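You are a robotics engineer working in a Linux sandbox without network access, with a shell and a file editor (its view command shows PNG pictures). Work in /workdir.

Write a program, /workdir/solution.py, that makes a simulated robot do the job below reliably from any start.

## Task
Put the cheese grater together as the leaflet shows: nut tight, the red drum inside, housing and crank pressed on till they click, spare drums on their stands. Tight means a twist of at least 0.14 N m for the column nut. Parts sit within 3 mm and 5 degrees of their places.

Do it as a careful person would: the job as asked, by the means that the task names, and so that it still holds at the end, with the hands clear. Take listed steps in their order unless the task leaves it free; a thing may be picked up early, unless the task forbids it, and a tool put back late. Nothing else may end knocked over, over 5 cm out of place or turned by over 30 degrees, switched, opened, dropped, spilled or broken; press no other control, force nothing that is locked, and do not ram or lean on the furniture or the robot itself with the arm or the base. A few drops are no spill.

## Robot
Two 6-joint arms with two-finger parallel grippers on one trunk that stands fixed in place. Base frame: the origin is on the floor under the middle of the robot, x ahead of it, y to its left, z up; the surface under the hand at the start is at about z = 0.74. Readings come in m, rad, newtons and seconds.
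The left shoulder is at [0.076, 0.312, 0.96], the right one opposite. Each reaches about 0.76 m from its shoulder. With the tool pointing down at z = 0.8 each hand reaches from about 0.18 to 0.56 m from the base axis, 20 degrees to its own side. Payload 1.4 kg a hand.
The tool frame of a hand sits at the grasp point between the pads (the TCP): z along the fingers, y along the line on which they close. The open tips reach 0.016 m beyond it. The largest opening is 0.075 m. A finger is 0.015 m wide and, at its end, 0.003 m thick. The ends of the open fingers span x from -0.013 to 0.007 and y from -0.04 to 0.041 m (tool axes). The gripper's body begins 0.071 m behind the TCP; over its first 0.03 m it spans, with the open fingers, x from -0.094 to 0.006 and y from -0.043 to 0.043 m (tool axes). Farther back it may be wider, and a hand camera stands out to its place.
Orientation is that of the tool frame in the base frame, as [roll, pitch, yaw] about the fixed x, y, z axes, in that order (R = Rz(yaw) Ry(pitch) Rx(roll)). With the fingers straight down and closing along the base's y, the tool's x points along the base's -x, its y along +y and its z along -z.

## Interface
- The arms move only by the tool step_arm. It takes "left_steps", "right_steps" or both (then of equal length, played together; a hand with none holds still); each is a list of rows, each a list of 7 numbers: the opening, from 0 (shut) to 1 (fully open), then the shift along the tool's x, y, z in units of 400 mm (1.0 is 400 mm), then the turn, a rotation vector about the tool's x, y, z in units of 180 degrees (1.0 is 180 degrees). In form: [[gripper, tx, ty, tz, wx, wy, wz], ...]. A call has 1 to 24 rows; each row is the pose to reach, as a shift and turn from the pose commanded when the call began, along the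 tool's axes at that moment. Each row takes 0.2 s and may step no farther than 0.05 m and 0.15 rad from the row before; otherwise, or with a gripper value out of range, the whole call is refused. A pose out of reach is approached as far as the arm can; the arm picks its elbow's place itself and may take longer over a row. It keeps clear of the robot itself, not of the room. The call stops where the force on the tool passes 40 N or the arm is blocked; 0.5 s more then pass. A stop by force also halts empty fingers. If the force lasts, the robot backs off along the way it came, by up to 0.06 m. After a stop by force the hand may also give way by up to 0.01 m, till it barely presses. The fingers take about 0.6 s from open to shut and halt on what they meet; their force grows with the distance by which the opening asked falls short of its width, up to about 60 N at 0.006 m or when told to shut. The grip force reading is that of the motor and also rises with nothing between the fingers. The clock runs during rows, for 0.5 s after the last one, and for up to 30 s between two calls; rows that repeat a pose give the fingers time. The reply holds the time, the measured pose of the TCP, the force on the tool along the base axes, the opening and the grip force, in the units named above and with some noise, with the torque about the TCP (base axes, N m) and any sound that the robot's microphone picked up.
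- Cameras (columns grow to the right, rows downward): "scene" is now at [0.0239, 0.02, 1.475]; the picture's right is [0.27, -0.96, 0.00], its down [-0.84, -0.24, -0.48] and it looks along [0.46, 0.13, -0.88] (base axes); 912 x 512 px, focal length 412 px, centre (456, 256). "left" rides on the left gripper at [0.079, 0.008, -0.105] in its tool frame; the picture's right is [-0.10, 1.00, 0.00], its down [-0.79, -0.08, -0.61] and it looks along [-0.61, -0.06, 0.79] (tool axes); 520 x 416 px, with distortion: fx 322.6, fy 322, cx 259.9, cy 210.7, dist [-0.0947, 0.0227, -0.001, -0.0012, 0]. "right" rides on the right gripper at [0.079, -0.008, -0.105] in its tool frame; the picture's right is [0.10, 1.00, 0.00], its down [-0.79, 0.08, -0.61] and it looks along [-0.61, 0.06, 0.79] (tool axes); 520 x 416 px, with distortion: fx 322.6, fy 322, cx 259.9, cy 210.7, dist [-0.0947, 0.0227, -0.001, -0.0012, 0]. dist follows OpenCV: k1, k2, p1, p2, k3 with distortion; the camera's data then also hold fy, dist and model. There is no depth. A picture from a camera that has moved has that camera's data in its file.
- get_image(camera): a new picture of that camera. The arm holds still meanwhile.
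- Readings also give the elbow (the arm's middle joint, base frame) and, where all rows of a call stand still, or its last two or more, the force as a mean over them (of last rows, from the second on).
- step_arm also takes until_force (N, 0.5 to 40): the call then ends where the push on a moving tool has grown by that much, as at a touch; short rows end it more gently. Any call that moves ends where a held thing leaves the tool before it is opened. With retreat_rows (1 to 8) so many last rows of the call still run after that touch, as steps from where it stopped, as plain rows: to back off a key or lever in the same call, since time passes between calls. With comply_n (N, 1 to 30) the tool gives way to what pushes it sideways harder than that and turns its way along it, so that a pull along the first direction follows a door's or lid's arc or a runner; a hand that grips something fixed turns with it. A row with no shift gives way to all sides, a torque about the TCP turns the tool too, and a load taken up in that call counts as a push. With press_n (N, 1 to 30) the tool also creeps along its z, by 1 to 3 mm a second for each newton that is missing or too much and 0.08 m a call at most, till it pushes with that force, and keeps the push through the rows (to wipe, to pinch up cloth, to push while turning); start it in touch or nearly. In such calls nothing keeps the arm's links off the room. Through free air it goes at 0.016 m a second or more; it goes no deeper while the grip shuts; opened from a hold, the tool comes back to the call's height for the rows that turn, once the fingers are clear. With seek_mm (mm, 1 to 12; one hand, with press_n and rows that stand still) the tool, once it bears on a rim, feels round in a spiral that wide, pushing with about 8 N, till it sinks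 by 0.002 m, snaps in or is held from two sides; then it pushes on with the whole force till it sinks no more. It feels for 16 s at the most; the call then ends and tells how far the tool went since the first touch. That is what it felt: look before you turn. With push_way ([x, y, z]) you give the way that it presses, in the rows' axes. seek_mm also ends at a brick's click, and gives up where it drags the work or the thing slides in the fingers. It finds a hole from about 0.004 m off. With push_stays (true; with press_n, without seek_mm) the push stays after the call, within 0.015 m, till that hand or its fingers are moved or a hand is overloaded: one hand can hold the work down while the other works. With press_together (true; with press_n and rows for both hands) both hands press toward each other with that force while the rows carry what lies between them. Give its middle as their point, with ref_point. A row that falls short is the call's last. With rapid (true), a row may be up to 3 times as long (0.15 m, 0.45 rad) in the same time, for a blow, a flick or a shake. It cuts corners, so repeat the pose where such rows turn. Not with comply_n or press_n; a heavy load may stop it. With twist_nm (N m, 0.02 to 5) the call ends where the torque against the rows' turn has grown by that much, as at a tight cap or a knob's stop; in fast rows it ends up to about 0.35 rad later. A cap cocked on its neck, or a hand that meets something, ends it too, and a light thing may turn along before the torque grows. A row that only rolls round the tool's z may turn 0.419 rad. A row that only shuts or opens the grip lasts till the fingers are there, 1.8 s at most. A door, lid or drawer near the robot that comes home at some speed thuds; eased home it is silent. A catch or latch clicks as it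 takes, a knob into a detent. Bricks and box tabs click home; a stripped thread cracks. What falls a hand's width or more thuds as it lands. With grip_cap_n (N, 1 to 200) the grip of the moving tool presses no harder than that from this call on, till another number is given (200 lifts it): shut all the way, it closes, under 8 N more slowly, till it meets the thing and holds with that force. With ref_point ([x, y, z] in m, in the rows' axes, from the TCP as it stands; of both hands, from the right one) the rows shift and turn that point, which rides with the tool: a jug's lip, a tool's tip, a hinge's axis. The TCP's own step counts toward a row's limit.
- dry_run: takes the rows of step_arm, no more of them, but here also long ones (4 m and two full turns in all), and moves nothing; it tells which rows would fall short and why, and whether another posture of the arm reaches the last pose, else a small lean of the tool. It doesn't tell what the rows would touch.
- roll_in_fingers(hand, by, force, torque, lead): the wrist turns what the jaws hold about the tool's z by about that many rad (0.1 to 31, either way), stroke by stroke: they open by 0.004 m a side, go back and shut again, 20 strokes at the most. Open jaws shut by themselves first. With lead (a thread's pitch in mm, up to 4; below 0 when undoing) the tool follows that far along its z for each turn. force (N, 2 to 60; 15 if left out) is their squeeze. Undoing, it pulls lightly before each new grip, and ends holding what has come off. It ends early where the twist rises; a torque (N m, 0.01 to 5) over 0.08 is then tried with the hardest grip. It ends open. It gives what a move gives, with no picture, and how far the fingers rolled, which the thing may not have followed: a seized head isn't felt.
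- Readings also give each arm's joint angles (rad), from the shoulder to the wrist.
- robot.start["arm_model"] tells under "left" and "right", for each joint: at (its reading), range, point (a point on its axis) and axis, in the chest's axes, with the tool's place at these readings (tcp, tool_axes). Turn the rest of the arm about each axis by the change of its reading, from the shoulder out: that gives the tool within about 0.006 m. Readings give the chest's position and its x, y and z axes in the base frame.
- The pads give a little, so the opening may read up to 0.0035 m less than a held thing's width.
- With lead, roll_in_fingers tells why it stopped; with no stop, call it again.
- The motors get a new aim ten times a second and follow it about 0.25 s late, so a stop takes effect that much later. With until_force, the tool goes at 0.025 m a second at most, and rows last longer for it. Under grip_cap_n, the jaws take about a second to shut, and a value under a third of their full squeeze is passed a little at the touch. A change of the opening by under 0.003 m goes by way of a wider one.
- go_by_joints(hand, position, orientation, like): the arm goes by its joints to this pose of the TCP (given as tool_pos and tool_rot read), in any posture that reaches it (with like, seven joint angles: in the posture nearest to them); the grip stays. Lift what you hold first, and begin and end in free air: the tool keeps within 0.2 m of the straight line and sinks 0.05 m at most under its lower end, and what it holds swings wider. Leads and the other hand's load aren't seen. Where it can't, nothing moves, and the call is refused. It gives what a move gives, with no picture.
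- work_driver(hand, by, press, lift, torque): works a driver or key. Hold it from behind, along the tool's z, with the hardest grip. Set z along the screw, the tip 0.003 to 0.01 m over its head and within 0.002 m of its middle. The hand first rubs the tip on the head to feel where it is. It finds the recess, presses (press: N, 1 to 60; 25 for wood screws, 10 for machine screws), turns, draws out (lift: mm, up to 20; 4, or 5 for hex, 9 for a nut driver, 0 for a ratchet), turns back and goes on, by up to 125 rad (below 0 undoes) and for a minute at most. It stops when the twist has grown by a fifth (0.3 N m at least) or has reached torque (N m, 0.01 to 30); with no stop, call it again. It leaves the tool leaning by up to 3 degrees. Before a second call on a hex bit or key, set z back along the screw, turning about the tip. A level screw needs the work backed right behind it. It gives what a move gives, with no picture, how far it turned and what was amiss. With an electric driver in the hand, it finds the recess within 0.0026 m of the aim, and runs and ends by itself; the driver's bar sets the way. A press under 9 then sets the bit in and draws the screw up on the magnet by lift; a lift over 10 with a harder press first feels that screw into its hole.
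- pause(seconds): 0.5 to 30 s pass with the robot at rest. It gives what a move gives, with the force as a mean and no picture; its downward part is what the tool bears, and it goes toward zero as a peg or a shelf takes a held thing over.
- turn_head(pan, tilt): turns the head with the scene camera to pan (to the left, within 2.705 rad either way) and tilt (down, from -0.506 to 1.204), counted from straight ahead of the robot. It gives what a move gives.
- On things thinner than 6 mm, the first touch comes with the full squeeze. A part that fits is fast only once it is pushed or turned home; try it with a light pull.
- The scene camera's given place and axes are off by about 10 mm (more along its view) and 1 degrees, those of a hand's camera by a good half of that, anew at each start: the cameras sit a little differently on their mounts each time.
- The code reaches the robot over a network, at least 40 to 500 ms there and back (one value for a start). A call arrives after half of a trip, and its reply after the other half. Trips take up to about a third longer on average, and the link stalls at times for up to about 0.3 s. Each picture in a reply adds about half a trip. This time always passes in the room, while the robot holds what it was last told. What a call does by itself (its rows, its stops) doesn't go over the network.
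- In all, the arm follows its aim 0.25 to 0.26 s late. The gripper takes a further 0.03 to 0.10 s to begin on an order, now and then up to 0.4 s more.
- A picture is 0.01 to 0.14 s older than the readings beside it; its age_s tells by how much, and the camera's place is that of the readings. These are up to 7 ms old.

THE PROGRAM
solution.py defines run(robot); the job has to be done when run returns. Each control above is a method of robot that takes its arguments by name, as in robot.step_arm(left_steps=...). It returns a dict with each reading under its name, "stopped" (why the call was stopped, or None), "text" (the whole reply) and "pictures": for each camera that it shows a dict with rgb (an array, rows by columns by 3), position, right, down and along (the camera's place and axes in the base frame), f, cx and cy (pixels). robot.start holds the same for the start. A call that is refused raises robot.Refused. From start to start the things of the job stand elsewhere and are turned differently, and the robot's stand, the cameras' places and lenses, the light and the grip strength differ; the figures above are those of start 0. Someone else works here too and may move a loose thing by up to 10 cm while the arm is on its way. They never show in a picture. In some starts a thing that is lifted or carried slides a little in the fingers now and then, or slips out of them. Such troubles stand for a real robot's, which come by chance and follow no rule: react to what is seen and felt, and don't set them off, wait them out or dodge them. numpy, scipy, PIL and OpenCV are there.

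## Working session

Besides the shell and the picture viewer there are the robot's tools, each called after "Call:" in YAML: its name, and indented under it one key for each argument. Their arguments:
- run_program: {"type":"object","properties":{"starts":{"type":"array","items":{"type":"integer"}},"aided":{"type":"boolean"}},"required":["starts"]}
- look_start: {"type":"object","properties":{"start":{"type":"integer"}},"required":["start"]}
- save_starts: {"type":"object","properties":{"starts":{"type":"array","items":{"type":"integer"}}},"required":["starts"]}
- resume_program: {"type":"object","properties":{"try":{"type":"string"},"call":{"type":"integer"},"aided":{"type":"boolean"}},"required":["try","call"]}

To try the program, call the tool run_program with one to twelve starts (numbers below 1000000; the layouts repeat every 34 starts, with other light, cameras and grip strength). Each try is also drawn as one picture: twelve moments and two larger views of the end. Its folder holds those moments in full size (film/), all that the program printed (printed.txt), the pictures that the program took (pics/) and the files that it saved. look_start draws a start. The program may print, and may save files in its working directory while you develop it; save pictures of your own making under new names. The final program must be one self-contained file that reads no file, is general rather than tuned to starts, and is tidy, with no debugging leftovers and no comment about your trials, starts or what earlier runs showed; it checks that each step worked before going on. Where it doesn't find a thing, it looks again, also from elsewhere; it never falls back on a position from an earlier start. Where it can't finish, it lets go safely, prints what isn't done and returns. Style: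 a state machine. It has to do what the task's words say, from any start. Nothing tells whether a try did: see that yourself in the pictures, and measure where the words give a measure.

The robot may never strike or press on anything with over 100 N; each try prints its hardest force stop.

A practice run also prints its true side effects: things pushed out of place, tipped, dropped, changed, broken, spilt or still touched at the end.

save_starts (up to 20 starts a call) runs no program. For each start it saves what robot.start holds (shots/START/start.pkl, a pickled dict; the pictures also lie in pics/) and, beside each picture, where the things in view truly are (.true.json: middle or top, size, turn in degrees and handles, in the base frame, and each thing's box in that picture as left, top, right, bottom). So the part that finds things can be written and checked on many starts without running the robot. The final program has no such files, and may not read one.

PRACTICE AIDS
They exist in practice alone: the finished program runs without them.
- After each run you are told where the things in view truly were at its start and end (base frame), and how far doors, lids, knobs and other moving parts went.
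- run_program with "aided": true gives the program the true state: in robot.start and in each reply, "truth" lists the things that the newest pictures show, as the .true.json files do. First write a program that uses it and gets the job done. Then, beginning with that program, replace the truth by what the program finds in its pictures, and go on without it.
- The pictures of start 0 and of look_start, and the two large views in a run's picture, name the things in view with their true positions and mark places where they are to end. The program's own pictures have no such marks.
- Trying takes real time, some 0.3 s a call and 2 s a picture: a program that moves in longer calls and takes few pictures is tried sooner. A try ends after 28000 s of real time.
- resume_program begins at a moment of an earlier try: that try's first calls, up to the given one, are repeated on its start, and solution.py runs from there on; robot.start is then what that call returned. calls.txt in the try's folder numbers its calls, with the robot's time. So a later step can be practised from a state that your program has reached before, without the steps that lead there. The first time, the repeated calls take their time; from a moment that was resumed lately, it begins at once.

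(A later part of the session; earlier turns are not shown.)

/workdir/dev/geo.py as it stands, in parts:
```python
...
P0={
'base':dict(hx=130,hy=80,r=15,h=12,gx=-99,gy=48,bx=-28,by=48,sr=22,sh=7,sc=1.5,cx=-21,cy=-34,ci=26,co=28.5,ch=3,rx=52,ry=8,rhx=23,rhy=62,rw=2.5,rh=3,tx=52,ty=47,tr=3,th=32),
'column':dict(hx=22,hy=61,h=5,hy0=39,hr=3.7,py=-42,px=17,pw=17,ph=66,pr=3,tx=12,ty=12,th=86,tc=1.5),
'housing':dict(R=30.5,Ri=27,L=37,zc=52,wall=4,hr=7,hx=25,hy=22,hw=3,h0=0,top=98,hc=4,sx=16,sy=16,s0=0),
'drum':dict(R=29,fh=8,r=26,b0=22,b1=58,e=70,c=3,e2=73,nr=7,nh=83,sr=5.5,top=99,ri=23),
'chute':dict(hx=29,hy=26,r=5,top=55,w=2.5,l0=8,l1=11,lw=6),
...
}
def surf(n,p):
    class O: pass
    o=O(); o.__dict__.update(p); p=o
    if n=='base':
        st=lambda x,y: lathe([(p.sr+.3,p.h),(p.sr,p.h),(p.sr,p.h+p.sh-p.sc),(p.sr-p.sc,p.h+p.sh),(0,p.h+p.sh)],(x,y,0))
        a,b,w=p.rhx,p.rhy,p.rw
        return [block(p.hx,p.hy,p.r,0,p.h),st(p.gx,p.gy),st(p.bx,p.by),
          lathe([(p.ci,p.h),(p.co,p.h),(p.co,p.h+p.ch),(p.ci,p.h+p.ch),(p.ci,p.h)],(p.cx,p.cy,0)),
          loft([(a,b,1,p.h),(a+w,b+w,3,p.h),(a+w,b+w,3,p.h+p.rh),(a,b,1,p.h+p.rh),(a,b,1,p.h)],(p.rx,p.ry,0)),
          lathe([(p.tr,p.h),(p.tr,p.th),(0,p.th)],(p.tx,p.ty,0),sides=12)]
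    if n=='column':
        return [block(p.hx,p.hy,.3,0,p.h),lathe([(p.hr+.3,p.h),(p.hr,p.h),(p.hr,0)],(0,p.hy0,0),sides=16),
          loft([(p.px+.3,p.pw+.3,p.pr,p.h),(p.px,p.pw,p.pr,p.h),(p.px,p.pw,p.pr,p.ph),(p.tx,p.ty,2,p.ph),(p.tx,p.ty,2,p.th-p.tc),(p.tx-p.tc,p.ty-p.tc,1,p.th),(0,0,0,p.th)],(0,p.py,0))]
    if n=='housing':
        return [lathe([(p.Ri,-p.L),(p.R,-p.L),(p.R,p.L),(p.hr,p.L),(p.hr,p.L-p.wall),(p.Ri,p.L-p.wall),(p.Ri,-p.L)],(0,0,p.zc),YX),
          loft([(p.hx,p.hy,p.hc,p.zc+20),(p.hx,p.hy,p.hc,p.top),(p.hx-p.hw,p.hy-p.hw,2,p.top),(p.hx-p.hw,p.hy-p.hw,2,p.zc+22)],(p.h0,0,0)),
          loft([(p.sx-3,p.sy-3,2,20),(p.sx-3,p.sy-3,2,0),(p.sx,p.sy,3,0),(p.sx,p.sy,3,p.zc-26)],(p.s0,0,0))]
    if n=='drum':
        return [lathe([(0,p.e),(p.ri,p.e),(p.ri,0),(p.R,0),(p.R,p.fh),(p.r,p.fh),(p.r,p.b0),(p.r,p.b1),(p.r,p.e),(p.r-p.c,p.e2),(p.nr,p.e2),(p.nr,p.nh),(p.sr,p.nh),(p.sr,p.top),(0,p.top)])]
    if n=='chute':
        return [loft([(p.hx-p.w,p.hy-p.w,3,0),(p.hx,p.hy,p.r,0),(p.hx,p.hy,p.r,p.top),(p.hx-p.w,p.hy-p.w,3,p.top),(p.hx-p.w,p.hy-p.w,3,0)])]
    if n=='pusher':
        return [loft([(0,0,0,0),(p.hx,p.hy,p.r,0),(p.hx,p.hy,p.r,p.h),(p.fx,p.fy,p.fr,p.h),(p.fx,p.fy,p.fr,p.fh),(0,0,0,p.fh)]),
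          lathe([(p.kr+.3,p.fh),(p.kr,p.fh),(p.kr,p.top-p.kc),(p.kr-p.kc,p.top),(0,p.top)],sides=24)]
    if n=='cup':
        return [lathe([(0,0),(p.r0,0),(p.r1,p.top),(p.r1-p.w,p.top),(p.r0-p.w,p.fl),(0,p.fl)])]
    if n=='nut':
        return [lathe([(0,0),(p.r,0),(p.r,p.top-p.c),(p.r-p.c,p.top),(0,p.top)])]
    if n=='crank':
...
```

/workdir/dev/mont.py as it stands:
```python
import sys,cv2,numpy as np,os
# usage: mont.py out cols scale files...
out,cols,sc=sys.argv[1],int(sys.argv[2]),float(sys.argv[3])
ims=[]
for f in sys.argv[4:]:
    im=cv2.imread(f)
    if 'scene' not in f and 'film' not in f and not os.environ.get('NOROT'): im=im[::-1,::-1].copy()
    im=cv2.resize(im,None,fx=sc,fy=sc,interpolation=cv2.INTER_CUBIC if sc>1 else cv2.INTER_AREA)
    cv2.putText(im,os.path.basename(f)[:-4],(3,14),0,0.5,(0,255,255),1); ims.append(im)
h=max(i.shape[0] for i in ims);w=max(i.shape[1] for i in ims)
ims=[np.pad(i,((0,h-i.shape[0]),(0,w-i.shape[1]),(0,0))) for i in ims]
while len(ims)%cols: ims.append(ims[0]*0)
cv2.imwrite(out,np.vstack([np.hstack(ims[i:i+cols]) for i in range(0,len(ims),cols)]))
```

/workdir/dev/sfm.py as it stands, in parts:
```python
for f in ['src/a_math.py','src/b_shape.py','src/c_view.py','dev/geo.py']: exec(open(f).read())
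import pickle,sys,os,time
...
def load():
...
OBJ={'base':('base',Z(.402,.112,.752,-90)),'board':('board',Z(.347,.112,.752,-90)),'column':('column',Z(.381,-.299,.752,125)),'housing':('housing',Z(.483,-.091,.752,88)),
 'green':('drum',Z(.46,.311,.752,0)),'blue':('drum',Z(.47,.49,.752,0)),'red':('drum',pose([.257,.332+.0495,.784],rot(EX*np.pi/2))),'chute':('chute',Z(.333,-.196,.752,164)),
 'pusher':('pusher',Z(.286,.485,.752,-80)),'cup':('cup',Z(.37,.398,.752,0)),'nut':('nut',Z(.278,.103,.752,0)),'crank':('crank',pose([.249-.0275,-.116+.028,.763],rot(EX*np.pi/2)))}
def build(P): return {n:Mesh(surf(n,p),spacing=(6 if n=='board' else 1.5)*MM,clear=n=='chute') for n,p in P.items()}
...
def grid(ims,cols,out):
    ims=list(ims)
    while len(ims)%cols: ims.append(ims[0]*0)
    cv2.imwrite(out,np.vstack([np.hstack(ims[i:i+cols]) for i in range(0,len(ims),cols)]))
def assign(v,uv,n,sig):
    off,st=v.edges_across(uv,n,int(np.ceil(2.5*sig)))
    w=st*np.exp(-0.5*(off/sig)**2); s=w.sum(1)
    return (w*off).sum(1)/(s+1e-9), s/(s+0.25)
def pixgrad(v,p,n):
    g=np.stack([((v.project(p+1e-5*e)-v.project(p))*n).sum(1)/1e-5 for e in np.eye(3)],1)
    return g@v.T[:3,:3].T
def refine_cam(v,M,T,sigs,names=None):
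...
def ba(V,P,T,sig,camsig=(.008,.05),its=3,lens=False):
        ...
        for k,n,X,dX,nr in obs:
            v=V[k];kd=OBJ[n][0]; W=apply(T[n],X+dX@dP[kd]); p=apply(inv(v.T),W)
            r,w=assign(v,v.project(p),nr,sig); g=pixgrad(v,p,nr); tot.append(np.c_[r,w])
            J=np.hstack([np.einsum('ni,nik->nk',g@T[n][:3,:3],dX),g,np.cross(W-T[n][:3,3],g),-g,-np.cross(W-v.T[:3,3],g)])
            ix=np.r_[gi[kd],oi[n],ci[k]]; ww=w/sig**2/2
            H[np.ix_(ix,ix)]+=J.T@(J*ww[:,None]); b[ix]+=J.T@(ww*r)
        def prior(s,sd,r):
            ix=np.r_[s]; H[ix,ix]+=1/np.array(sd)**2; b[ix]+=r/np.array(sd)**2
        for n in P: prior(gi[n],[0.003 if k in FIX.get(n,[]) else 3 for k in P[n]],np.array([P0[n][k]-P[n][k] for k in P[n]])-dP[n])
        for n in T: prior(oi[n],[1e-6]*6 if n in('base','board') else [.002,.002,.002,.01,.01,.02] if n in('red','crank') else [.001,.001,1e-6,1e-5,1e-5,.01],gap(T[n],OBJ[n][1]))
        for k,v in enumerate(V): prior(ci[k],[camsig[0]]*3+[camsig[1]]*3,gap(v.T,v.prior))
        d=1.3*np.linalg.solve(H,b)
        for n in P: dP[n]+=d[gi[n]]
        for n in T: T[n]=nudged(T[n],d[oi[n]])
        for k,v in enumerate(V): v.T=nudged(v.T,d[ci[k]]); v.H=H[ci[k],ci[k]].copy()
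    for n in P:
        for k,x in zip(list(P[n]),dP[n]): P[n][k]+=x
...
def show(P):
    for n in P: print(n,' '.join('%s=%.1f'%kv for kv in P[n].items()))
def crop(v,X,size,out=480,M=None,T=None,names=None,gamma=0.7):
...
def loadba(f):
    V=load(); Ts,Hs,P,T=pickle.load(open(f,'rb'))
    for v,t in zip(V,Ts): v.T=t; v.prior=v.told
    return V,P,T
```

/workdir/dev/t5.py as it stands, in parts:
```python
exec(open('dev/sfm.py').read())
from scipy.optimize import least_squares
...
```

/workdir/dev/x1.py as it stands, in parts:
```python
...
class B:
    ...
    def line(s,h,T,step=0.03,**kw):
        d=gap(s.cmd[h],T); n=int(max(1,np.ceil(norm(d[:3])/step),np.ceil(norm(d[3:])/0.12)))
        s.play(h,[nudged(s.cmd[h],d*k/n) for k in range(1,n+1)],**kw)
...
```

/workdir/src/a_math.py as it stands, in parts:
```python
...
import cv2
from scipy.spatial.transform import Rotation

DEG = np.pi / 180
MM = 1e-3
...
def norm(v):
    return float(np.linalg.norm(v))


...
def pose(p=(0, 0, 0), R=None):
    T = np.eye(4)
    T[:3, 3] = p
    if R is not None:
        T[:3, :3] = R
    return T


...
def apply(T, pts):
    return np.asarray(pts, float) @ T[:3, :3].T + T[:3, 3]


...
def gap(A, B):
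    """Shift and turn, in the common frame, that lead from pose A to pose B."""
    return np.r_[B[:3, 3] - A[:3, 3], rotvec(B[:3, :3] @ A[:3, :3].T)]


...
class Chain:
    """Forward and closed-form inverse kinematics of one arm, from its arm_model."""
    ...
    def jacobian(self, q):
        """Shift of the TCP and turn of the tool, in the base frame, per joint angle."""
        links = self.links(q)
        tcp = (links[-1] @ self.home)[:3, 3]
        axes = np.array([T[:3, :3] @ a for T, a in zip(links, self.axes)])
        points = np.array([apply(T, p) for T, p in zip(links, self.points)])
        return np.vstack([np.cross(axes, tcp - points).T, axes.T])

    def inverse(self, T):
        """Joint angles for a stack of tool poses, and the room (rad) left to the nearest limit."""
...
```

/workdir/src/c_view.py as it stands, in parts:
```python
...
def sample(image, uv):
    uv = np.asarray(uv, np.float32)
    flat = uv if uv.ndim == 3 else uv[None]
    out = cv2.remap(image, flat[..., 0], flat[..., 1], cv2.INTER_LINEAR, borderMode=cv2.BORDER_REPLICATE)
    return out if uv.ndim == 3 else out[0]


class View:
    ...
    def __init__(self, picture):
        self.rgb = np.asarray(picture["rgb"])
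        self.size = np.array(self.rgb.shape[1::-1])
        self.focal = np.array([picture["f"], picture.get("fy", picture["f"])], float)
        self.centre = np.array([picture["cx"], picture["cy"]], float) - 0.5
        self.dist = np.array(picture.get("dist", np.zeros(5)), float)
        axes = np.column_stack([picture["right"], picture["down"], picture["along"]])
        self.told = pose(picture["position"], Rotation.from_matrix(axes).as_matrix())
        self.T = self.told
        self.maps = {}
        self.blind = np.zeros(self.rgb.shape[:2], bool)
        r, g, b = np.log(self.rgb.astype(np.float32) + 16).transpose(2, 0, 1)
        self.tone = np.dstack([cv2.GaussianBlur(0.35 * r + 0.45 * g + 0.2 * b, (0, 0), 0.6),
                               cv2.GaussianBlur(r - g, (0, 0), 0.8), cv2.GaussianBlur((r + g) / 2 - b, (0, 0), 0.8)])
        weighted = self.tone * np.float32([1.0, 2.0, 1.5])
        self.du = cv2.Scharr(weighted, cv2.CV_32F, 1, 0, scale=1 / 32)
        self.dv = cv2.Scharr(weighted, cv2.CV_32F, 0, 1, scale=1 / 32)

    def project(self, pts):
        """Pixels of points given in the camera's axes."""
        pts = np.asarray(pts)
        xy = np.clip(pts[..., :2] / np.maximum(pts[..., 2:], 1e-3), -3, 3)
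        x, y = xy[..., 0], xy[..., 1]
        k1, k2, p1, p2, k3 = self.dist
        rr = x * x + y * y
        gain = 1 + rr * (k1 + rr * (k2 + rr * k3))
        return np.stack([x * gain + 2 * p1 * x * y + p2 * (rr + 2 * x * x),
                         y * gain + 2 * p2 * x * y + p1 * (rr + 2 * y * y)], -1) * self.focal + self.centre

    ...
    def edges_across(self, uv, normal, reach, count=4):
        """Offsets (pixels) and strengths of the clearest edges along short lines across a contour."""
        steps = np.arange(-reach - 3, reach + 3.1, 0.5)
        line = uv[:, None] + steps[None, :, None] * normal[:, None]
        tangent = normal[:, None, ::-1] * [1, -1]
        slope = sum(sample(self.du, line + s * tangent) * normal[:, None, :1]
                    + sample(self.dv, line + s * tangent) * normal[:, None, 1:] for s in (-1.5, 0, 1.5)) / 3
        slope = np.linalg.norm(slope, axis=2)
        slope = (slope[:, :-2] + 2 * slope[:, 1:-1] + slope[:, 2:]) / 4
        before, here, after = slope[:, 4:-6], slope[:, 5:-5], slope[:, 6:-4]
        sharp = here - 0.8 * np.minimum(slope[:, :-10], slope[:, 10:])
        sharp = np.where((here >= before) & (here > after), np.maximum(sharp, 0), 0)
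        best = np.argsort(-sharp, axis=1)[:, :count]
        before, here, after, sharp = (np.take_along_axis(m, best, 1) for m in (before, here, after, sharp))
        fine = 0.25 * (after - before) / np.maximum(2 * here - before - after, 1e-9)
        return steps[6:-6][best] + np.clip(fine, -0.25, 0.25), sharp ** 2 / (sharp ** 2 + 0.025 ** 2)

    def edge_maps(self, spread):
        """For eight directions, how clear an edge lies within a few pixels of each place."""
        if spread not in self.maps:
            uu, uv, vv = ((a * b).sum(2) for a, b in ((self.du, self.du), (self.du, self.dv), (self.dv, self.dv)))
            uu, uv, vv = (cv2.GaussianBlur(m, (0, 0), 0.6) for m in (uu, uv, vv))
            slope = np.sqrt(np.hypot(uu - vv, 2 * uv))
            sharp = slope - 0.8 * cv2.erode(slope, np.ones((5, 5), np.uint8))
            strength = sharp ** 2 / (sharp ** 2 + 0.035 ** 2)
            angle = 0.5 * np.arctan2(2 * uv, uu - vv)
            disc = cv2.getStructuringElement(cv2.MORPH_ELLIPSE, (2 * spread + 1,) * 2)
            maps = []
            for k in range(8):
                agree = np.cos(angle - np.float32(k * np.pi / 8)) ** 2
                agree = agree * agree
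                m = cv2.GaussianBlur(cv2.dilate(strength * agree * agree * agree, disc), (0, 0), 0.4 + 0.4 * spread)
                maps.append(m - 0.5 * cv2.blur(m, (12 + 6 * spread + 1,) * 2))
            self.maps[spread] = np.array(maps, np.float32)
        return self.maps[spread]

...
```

```bash
cd /workdir; cat runs/007*/o.txt | tr -s ' '; F=($(ls runs/007*/pics/*.png | tail -n +4)); python3 dev/mont.py v/a.png 3 1.25 ${F[@]:1:6}; python3 -c "
import cv2;im=cv2.imread('v/a.png');cv2.imwrite('v/a.png',(255*(im/255.)**.55).astype('uint8'))"
```

```text
grip [359.6 -0.7 872.3] err [-0.4 -0.7 2.3] [-2. -5. 1. 5. -2. 6.] [-3.3, -2.6, -0.3] 3.1 None []
grip [360.2 0.1 872.1] err [0.2 0.1 2.1] [-1. -7. 2. -1. -1. 6.] [0.2, -0.6, 0.6] 4.4 None []
grip [360. 0.1 871.1] err [0. 0.1 1.1] [ 0. -9. 10. -8. 1. 2.] [0.9, 1.5, 0.7] 6.0 None []
start [341.4 -26.6 794.6] err [1.4 3.4 4.6] [ 5. -12. -2. -3. -1. -11.] [0.3, 0.2, 1.1] 32.7 None []
pause [341.4 -26.7 794.5] err [1.4 3.3 4.5] [ 5. -12. -1. -4. -1. -11.] [0.6, -0.2, 0.7] 34.4 None []
step2 -1 [341.3 -26.7 793.3] err [1.3 3.3 5.3] [ 5. -14. -1. -2. -1. -11.] [0.2, 0.4, 1.4] 35.2 None []
step2 -1 [341.4 -26.5 791.5] err [1.4 3.5 5.5] [ 5. -14. -3. -1. -1. -11.] [-0.7, 1.1, 1.2] 36.0 None []
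step2 1 [341.4 -26.6 791.7] err [1.4 3.4 3.7] [ 5. -11. -0. -6. -1. -11.] [-0.4, 0.3, 1.1] 36.9 None []
step2 1 [340.7 -27.1 791.8] err [0.7 2.9 1.8] [ 5. -7. 3. -10. -1. -11.] [0.0, -0.8, -0.1] 37.8 None []
step2 1 [339.4 -28.3 792.2] err [-0.6 1.7 0.2] [ 5. -4. 5. -8. -1. -11.] [-0.2, -1.4, 0.8] 38.6 None []
step2 1 [339. -29.2 792.7] err [-1. 0.8 -1.3] [ 4. -0. 6. -8. -1. -10.] [0.4, 2.0, -0.4] 39.5 None []
step2 1 [338.1 -30.2 792.7] err [-1.9 -0.2 -3.3] [ 3. 2. 11. -11. -2. -10.] [-0.5, 0.0, -0.2] 40.4 None []
step2 1 [336.7 -31.2 793.1] err [-3.3 -1.2 -4.9] [ 3. 6. 13. -10. -3. -10.] [-0.5, -0.8, -1.3] 41.2 None []
step2 1 [336.7 -31.1 794.3] err [-3.3 -1.1 -5.7] [ 5. 10. 9. -7. -0. -9.] [1.2, 1.6, -2.4] 42.2 None []
step2 1 [335.6 -31.4 794.5] err [-4.4 -1.4 -7.5] [ 6. 13. 12. -9. -0. -8.] [-1.8, -2.7, -0.5] 43.1 None []
step2 -1 [336.3 -31.7 794.5] err [-3.7 -1.7 -5.5] [ 4. 9. 10. -6. -0. -9.] [0.5, -0.8, -1.0] 43.9 None []
step2 -1 [336.7 -31.5 794.3] err [-3.3 -1.5 -3.7] [ 4. 6. 8. -2. -0. -9.] [-0.8, 0.5, -0.9] 44.8 None []
step2 -1 [337. -31.1 794.1] err [-3. -1.1 -1.9] [ 3. 1. 8. -0. -2. -8.] [-1.1, -0.3, -0.7] 45.6 None []
step2 -1 [337.9 -29.6 793.9] err [-2.1 0.4 -0.1] [ 5. -1. 4. 1. -2. -9.] [-0.7, -1.1, 0.7] 46.5 None []
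step0 -1 [338. -28.9 793.5] err [ 0. 1.1 -0.5] [ 3. 4. -4. 1. -2. -11.] [1.3, 1.2, 0.2] 47.3 None []
step0 -1 [335.8 -29.7 791.8] err [-0.2 0.3 -2.2] [ 1. 9. -5. 1. -2. -9.] [1.7, 1.9, 0.5] 48.2 None []
step0 1 [336.3 -30.4 791.9] err [-1.7 -0.4 -2.1] [ 2. 3. 5. -3. -2. -5.] [0.1, -0.6, -0.2] 49.0 None []
step0 1 [337.2 -30.7 792.3] err [-2.8 -0.7 -1.7] [ 3. -1. 11. -5. -2. -3.] [-1.9, -1.3, -0.2] 49.9 None []
step0 1 [339.6 -29.3 794.3] err [-2.4 0.7 0.3] [ 5. -7. 11. -6. -1. -1.] [-2.0, -1.5, -0.2] 50.7 None []
step0 1 [342.4 -29. 795.1] err [-1.6 1. 1.1] [ 4. -8. 10. -6. -1. 0.] [-2.8, -2.0, -0.3] 51.6 None []
step0 1 [344. -28.4 796.4] err [-2. 1.6 2.4] [ 6. -12. 10. -5. -1. 2.] [-1.7, -1.5, 0.5] 52.5 None []
step0 1 [346. -28.6 796. ] err [-2. 1.4 2. ] [ 5. -12. 12. -7. -1. 4.] [-2.5, -1.6, 0.7] 53.3 None []
step0 1 [348.2 -28.4 796.4] err [-1.8 1.6 2.4] [ 5. -14. 13. -8. -1. 2.] [-1.7, -1.4, 2.1] 54.2 None []
step0 1 [349.9 -28.4 797.1] err [-2.1 1.6 3.1] [ 6. -14. 10. -4. -1. 2.] [0.1, -0.5, 0.7] 55.0 None []
step0 -1 [349.9 -28.4 797. ] err [-0.1 1.6 3. ] [ 3. -8. 1. 1. -1. -1.] [-1.0, 0.1, 0.6] 55.9 None []
step0 -1 [349.2 -28.3 796.2] err [1.2 1.7 2.2] [ 1. -3. -5. 1. -1. -3.] [1.2, 0.5, 0.3] 56.7 None []
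step0 -1 [346.7 -29.3 794.8] err [0.7 0.7 0.8] [-0. 0. -4. 2. -1. -5.] [1.6, 2.5, 0.6] 57.5 None []
step0 -1 [344.7 -30.4 792.8] err [ 0.7 -0.4 -1.2] [-2. 6. -5. 2. -2. -8.] [1.6, 2.1, -0.3] 58.4 None []
until5 [346. -29.4 776.3] err [ 2. 0.6 32.3] [ -2. -69. -19. 79. -1. -8.] [0.3, -0.4, 0.3] 60.6 stopped in row 8 (right hand): the force on the tool changed by as much as was asked; the commanded pose now lies on the row's line, as far along as the tool got ["stopped in row 8 (right hand): the force on the tool changed by as much as was asked; the commanded pose now lies on the row's line, as far along as the tool got"]
still [346. -29.4 776.3] err [ 2. 0.6 32.3] [ -2. -69. -19. 79. -1. -8.] [-0.8, -1.2, 0.1] 61.9 None []
up [344.7 -32. 809. ] err [-1.3 -2.6 -7.3] [-2. 15. 7. -8. 1. -0.] [-3.0, -2.2, -0.1] 63.0 None []
down [350.6 -25.9 797.3] err [4.6 3.5 6. ] [ -2. -12. -8. -4. -1. -2.] [0.1, -0.1, 2.4] 63.8 None []
press10 [349.1 -26.3 781.3] err [ 3.1 3.1 -10. ] [ 1. 20. 5. -40. 1. 1.] [-1.1, -1.6, 10.3] 67.5 None []
still [349.1 -26.3 781.3] err [ 3.1 3.1 -10. ] [ 1. 20. 5. -40. 1. 1.] [-0.7, -1.4, 10.3] 68.7 None []
up [341.1 -34.2 786.1] err [ -8. -7.9 -35.2] [ -1. 62. 50. -65. -1. -0.] [-0.5, -0.6, -2.5] 69.8 None []
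down [349.4 -26.4 781.5] err [ 0.3 -0.1 -14.8] [ -1. 27. 16. -43. 0. 0.] [0.2, -0.4, 4.2] 70.6 None []
push [349.4 -26.5 781.2] err [ 0.3 -0.2 -9.1] [ -1. 17. 9. -26. 0. 0.] [-1.9, -1.2, 6.3] 71.7 None []
push [349.2 -26.2 781.1] err [ 0.1 0.1 -3.2] [-0. 6. 2. -9. 0. 1.] [-0.5, -2.0, 8.4] 72.8 None []
push [348.7 -26.3 780.8] err [-0.4 0. 2.5] [ 1. -6. -0. 6. 0. 2.] [-1.1, -1.0, 12.2] 73.8 None []
push [348.7 -26.2 780.6] err [-0.4 0.1 8.3] [ 1. -17. -6. 23. 0. 2.] [0.0, -1.8, 13.7] 74.9 None []
push [348.7 -26.1 780.4] err [-0.4 0.2 14.1] [ 1. -28. -11. 39. 0. 2.] [-1.9, -2.3, 17.1] 76.0 None []
push [349. -26. 780.1] err [-0.1 0.3 19.8] [ 1. -39. -17. 56. 0. 2.] [-2.4, -2.8, 18.0] 77.1 None []
push [349.2 -26.2 779.8] err [ 0.1 0.1 25.5] [ -0. -51. -20. 71. 0. 1.] [-5.2, -4.2, 22.2] 78.2 None []
push [349.1 -25.9 779.6] err [ 0. 0.4 31.3] [ 1. -63. -24. 87. 0. 2.] [-5.4, -4.8, 23.7] 79.2 None []
push [349.2 -25.8 779.5] err [ 0.1 0.5 37.2] [ 1. -72. -32. 107. -0. 2.] [-5.7, -5.1, 28.0] 80.3 None []
up [345.8 -29.7 860.3] err [ -3.3 -3.4 -32. ] [ -1. 36. 74. -80. -0. -2.] [-0.6, -0.2, -1.5] 82.4 None []
0 0.77 0.24 right hand would fall short: row 2 (row 2: the arm would meet the robot's body; short by 0.019 m and 0.0 rad; no clear posture reaches the last pose f
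0 0.83 0.16 right hand would fall short: row 2 (row 2: the arm would meet the robot's body; short by 0.014 m and 0.0 rad; no clear posture reaches the last pose f
0 0.9 0.12 every row is in reach
1.57 0.77 0.2 right hand would fall short: row 2 (row 2: the arm would meet the robot's body; short by 0.01 m and 0.0 rad; no clear posture reaches the last pose fr
1.57 0.83 0.18 right hand would fall short: row 2 (row 2: the arm would meet the robot's body; short by 0.009 m and 0.0 rad; no clear posture reaches the last pose f
1.57 0.9 0.12 every row is in reach
-1.57 0.77 0.2 right hand would fall short: row 2 (row 2: the arm would meet the robot's body; short by 0.01 m and 0.0 rad; no clear posture reaches the last pose fr
-1.57 0.83 0.18 right hand would fall short: row 2 (row 2: the arm would meet the robot's body; short by 0.009 m and 0.0 rad; no clear posture reaches the last pose f
-1.57 0.9 0.16 right hand would fall short: row 2 (row 2: joint 6 at its end (1 is at the shoulder); short by 0.005 m and 0.0 rad; no clear posture reaches the last 
```

View /workdir/v/a.png

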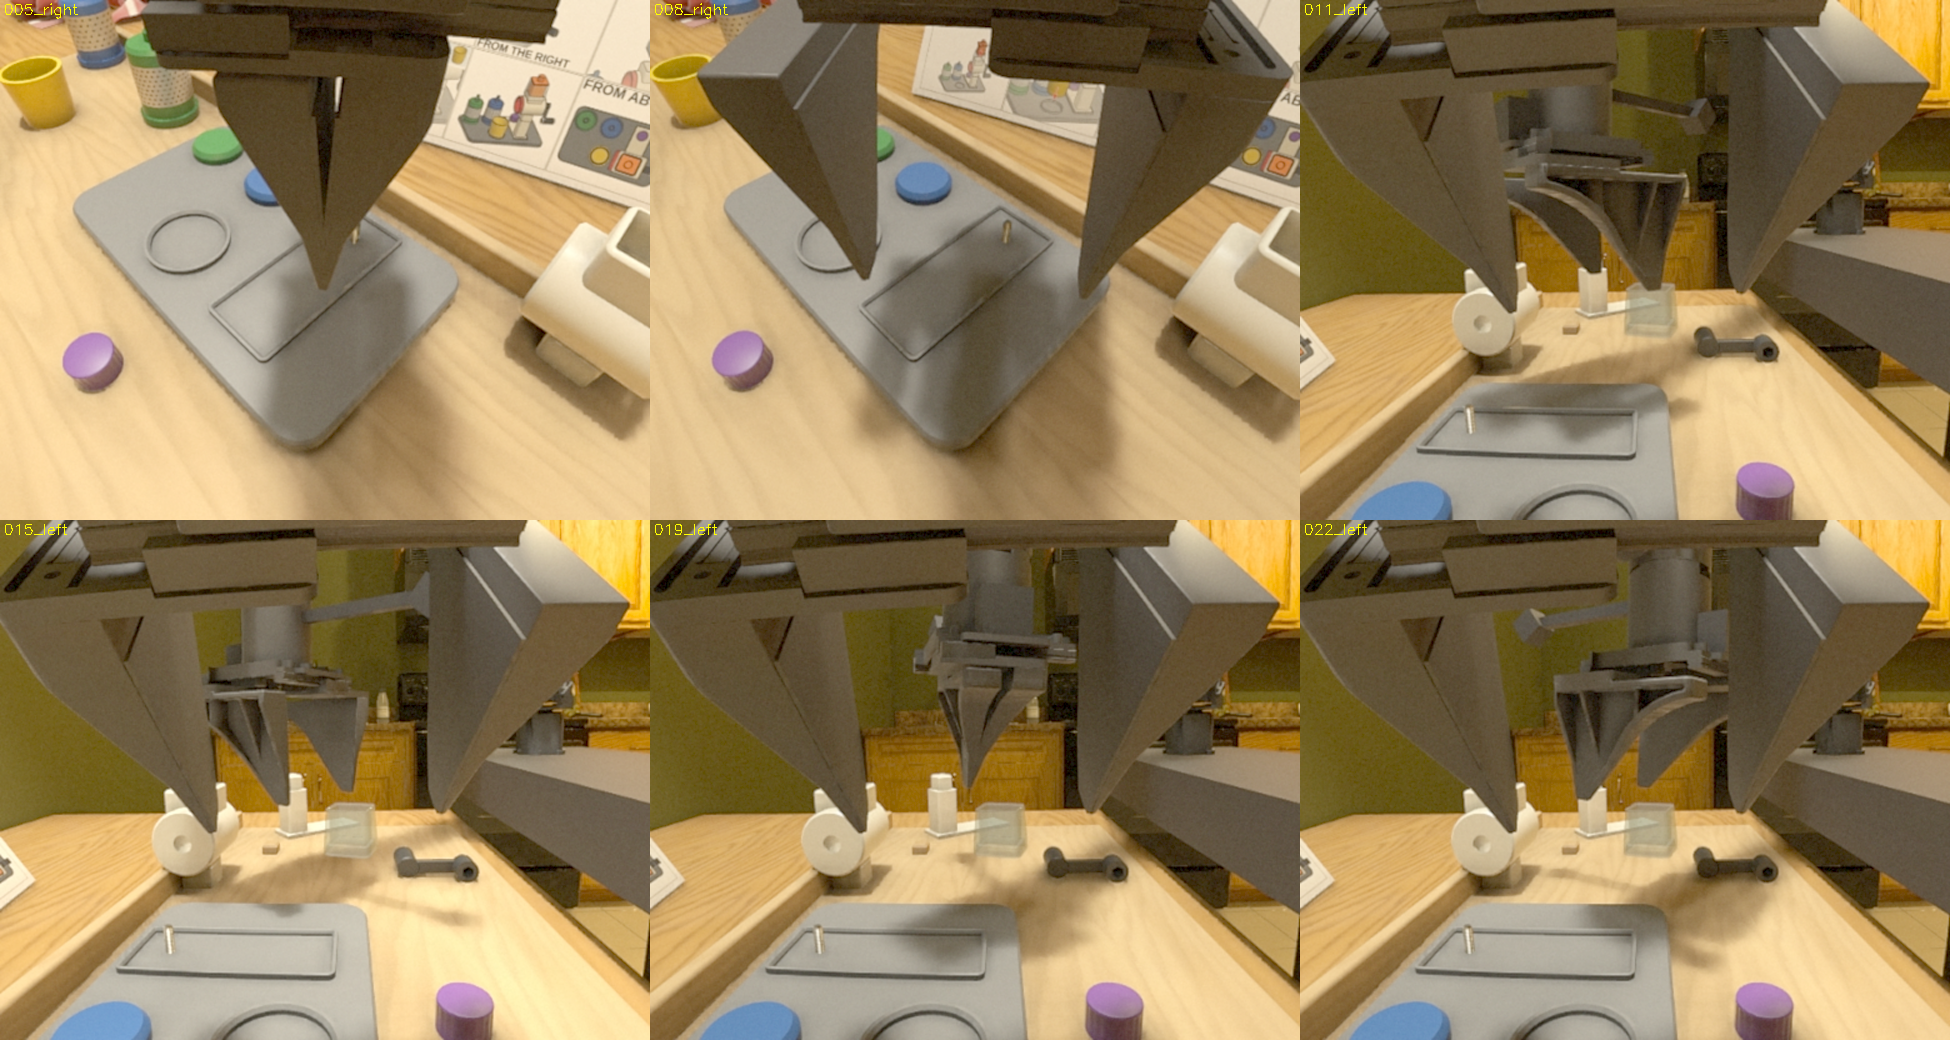

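```bash
cd /workdir; python3 - <<'E'
s=open('src/c_view.py').read()
a=s.index("        r, g, b = np.log(self.rgb"); b=s.index("    def project")
s=s[:a]+'''        smooth = cv2.GaussianBlur(self.rgb.astype(np.float32), (0, 0), 0.6)
        r, g, b = np.log(smooth + 8).transpose(2, 0, 1)
        self.tone = np.dstack([0.35 * r + 0.45 * g + 0.2 * b, r - g, g - b])
        local = cv2.GaussianBlur(smooth, (0, 0), 3) + 16
        self.gain = 1 / np.linalg.norm(local, axis=2)
        hue = local * self.gain[..., None]
        slopes = (cv2.Scharr(smooth, cv2.CV_32F, *order, scale=1 / 32) for order in ((1, 0), (0, 1)))
        self.du, self.dv = (4 * d - 3 * hue * (d * hue).sum(2, keepdims=True) for d in slopes)

'''+s[b:]
s=s.replace("        sharp = np.where((here >= before)","        sharp = sharp * sample(self.gain, line[:, 6:-6])\n        sharp = np.where((here >= before)")
s=s.replace("sharp = slope - 0.8 * cv2.erode(slope, np.ones((5, 5), np.uint8))","sharp = (slope - 0.8 * cv2.erode(slope, np.ones((5, 5), np.uint8))) * self.gain")
s+='''

def rivals(uv, normal, pitch):
    """Offsets across a contour of the model edges beside each of its points, and their presence."""
    far, i = cKDTree(uv).query(uv, min(12, len(uv)), distance_upper_bound=9)
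    found = np.isfinite(far)
    i = np.where(found, i, 0)
    d = uv[i] - uv[:, None]
    across = (d * normal[:, None]).sum(2)
    along = np.abs(d[..., 0] * normal[:, None, 1] - d[..., 1] * normal[:, None, 0])
    parallel = (normal[i] * normal[:, None]).sum(2) ** 2 > 0.8
    return across, found & parallel & (along < 0.9 * pitch) & (np.abs(across) > 0.3 + 0.1 * along)


def pull(offsets, strengths, beside, sigma):
    """How far the picture's edges draw each contour point, and how surely."""
    across, present = beside
    own = np.exp(-0.5 * (offsets / sigma) ** 2)
    nearest = np.where(present[:, None], (offsets[..., None] - across[:, None]) ** 2, 1e4).min(2)
    mine = 1 / (1 + np.exp(np.clip((offsets ** 2 - nearest) / sigma ** 2, -30, 30)))
    w = strengths * own * mine
    total = w.sum(1)
    return (w * offsets).sum(1) / (total + 1e-9), total / ((strengths * own).sum(1) + 0.25)
'''
open('src/c_view.py','w').write(s)
s=open('src/a_math.py').read()
s=s.replace("from scipy.spatial.transform","from scipy.spatial import cKDTree\nfrom scipy.spatial.transform"); open('src/a_math.py','w').write(s)
s=open('dev/sfm.py').read()
a=s.index("    w=st*np.exp(-0.5*(off/sig)**2)"); b=s.index("def pixgrad")
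s=s[:a]+"    return pull(off,st,rivals(uv,n,4),sig)\n"+s[b:]
s=s.replace("else 3 for k in P[n]","else 0.5 for k in P[n]")
open('dev/sfm.py','w').write(s)
s=open('dev/geo.py').read()
a=s.index("P0={"); b=s.index("def surf")
s=s[:a]+'''P0={
'base':dict(hx=130,hy=80,r=20,h=12,gx=-96,gy=45,bx=-26,by=45,sr=22.3,sh=8,sc=2,cx=-24,cy=-35,ci=25.5,co=29,ch=3,cc=1.5,rx=55,ry=6,rhx=23,rhy=62,rw=3,rh=4,rc=1,tx=55,ty=47,tr=3,th=32),
'column':dict(hx=22,hy=61,h=5,hy0=41,hr=3.7,py=-41,px=17,pw=15,ph=66,pr=4,tx=13,ty=11,th=86,tc=2),
'housing':dict(R=30.5,Ri=27.5,L=37,zc=51.5,wall=4,hr=8,hx=24,hy=21,hw=3,h0=-2,top=98,hc=4,sx=17,sy=15,s0=-2),
'drum':dict(R=29,fh=9,r=26,b0=22,b1=61,e=71,c=3,e2=74,nr=7,nh=85,sr=5.4,top=99,ri=23.5),
'chute':dict(hx=29,hy=26,r=5,top=55,w=3,l0=8,l1=11,ix=21,iy=18,tx=25,ty=22,tw=2.5),
'pusher':dict(hx=20,hy=17,r=3,h=62,fx=25.5,fy=22.5,fr=4,fh=65,kr=9,top=83,kc=1.5),
'cup':dict(r0=24,r1=28.5,top=52,w=3,fl=3),
'nut':dict(r=14,top=18,c=1),
'crank':dict(hr=11,hh=21,a0=15,a1=21,aw=7,L=55,kr=11,k0=15,top=56,sr=5.5,kc=2),
'board':dict(hx=430,hy=165,h=12,ry=159,rw=6,rh=38,rx=430,kx=286,ky=82.5,kh=8,kz=20),
}
'''+s[b:]
s=s.replace("(p.ci,p.h+p.ch)","(p.ci+p.cc,p.h+p.ch)").replace("(a,b,1,p.h+p.rh)","(a+p.rc,b+p.rc,1,p.h+p.rh)")
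s=s.replace("(p.hx,p.hy,p.r,p.top),(p.hx-p.w,p.hy-p.w,3,p.top),(p.hx-p.w,p.hy-p.w,3,0)","(p.hx,p.hy,p.r,p.l1),(p.tx,p.ty,4,p.top),(p.tx-p.tw,p.ty-p.tw,2,p.top),(p.ix,p.iy,2,p.l0),(p.hx-p.w,p.hy-p.w,3,p.l0),(p.hx-p.w,p.hy-p.w,3,0)")
open('dev/geo.py','w').write(s)
E
cat > dev/t4.py <<'E'
exec(open('dev/sfm.py').read())
import copy
V,P,T=loadba('v/ba1.pkl'); P=copy.deepcopy(P0); T={n:o[1] for n,o in OBJ.items()}; M=build(P)
for v in V: refine_cam(v,M,T,[2,1.5,1])
for sig in [1.5,1.2,1,.8,.8,.7,.7]: ba(V,P,T,sig)
show(P)
for n in T: print(n,gap(OBJ[n][1],T[n])*([1e3]*3+[1/DEG]*3),end=';')
pickle.dump(([v.T for v in V],[v.H for v in V],P,T),open('v/ba2.pkl','wb'))
M=build(P); ims=[]
for n,X,s,k in [('chute',[0,0,27],.1,3),('housing',[0,0,60],.13,1)]:
    X=apply(T[n],np.array(X)*MM)
    for v in nearest(V,X,k,0.6): ims+=[crop(v,X,s),crop(v,X,s,M=M,T=T,names=[n])]
grid(ims,4,'v/a.png')
E
python3 dev/t4.py | tail -12; python3 dev/t5.py v/ba2.pkl | grep -A8 -E 'base'
cat > dev/t7.py <<'E'
exec(open('dev/sfm.py').read())
d0=pickle.load(open(f'shots/4/start.pkl','rb'))
ch=Chain(d0['arm_model']['right'],[0,0,0.96]); h='right'
for run,sl in (('007',slice(-11,-1)),('005',slice(0,None))):
  L=[e for e in pickle.load(open(f'runs/{run}_start4/log.pkl','rb')) if e[0]=='move' and e[1]==h][sl]
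  X=[];Y=[]
  for e in L:
    d=e[3];T=pose(d[h+'_tool_pos'],Rotation.from_euler('xyz',d[h+'_tool_rot']).as_matrix()); q=ch.inverse(T)[0][0]
    X.append(q-ch.inverse(e[2])[0][0]); Y.append(ch.jacobian(q).T@np.r_[d[h+'_ft_force'],d[h+'_wrist_torque']])
  X=np.array(X);Y=np.array(Y)
  print([np.polyfit(X[:,j],Y[:,j],1).round(2) for j in range(6)],X.std(0)*1e3,np.percentile(X,[3,97],axis=0)*1e3)
E
python3 dev/t7.py
```

```text
sig 0.7 w 0.5564628641868534 rms 0.48294619831451113
base hx=130.0 hy=80.0 r=19.3 h=12.8 gx=-97.1 gy=45.2 bx=-26.4 by=45.2 sr=22.1 sh=9.9 sc=3.0 cx=-24.2 cy=-34.5 ci=25.5 co=29.7 ch=2.4 cc=2.0 rx=55.6 ry=6.4 rhx=22.6 rhy=62.3 rw=3.6 rh=3.9 rc=1.5 tx=55.8 ty=47.6 tr=2.7 th=32.0
column hx=22.1 hy=61.4 h=5.9 hy0=41.2 hr=3.4 py=-41.4 px=17.0 pw=15.0 ph=66.3 pr=4.0 tx=12.5 ty=10.6 th=86.3 tc=2.0
housing R=30.7 Ri=28.6 L=36.9 zc=52.5 wall=2.6 hr=8.0 hx=23.6 hy=22.3 hw=3.3 h0=-1.0 top=98.3 hc=3.5 sx=17.1 sy=15.0 s0=-2.5
drum R=29.2 fh=9.3 r=26.1 b0=22.1 b1=61.0 e=71.6 c=2.5 e2=75.8 nr=8.0 nh=84.4 sr=5.4 top=98.0 ri=23.3
chute hx=28.6 hy=25.5 r=6.7 top=55.0 w=2.6 l0=12.4 l1=9.0 ix=22.1 iy=19.0 tx=25.5 ty=22.6 tw=3.3
pusher hx=20.3 hy=18.0 r=1.6 h=60.7 fx=25.0 fy=22.5 fr=3.4 fh=63.8 kr=11.1 top=83.3 kc=2.2
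cup r0=23.9 r1=28.7 top=52.1 w=3.7 fl=5.1
nut r=13.8 top=17.3 c=-0.1
crank hr=10.9 hh=21.1 a0=15.7 a1=21.2 aw=6.5 L=55.0 kr=10.9 k0=14.5 top=56.2 sr=5.5 kc=3.5
board hx=430.0 hy=165.0 h=12.0 ry=160.6 rw=5.7 rh=35.8 rx=430.7 kx=286.5 ky=82.6 kh=8.2 kz=20.7
base [-0. -0. -0.  0. -0.  0.];board [0. 0. 0. 0. 0. 0.];column [ 0.71 -1.21  0.   -0.    0.    0.26];housing [ 1.05 -0.81  0.   -0.   -0.    0.13];green [ 1.38  1.75  0.   -0.    0.    0.16];blue [ 1.41  2.76 -0.    0.    0.   -0.15];red [-0.2   1.88  0.63 -0.05 -0.05 -0.02];chute [-0.03 -0.97  0.   -0.    0.    0.12];pusher [ 0.15  2.79  0.    0.    0.   -0.81];cup [0.69 2.28 0.   0.   0.   0.29];nut [-0.62  0.02  0.    0.    0.    0.09];crank [-0.17 -0.87  0.79 -0.45  0.38  0.36];left 34 +base 115 [0.55 1.53 0.84 0.09 0.15 0.22]
left 34 all 67 [0.45 0.48 0.66 0.08 0.12 0.12]
[[ -2.43   0.17   2.54   0.84   1.85  -0.62]
 [  5.22   3.48  -0.95  36.68  20.15   0.62]
 [ -0.     1.34   0.15  11.54   2.29   0.17]
 [  0.     3.48  -0.95   1.09   1.19   3.34]
 [ -2.18   0.19   1.08   1.45  -0.48  -0.61]
 [  2.98  -4.04   6.53   7.31  -6.69  -0.48]
 [ 11.93   3.04   0.34   0.34 -18.67  -5.26]]
--
right 40 +base 526 [1.73 3.03 0.99 0.41 0.49 0.59]
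right 40 all 651 [1.77 2.94 1.24 0.46 0.66 0.94]
[[  4.83   2.17   1.46   4.51  -0.46   6.34]
 [ -3.19  -1.17  -0.87  -2.39   6.87   6.42]
 [ -0.     0.44  -4.86  -0.07   0.19   0.01]
 [  0.    -1.17  -0.87  -0.83   1.73   0.15]
 [  0.08  -0.06   0.18  -1.82  -1.97   0.19]
 [ -0.44   1.32  -0.67  -0.33  -0.41  -0.85]
 [-10.61   0.63  -2.52  -5.51  -5.05  -3.19]]
[array([-174.58,   -0.02]), array([84.91, -3.31]), array([29.82, -1.56]), array([14.19,  0.86]), array([251.15,  -0.01]), array([-9.72, -0.01])] [ 0.56 33.49 28.23 53.88  0.12  0.99] [[ -0.8  -69.54 -30.1  -65.79  -0.29  -1.1 ]
 [  0.82  30.6   56.38 101.83   0.04   1.82]]
[array([31.66, -0.13]), array([-12.58,   0.2 ]), array([51.21,  0.08]), array([1.11, 0.15]), array([-1.06,  0.03]), array([ 3.91, -0.03])] [ 3.63 11.88  9.1   6.49  7.33  6.89] [[ -3.28 -18.65  -9.36 -13.89 -10.89 -11.92]
 [  7.87  16.22  22.15   9.8    7.54   8.28]]
```

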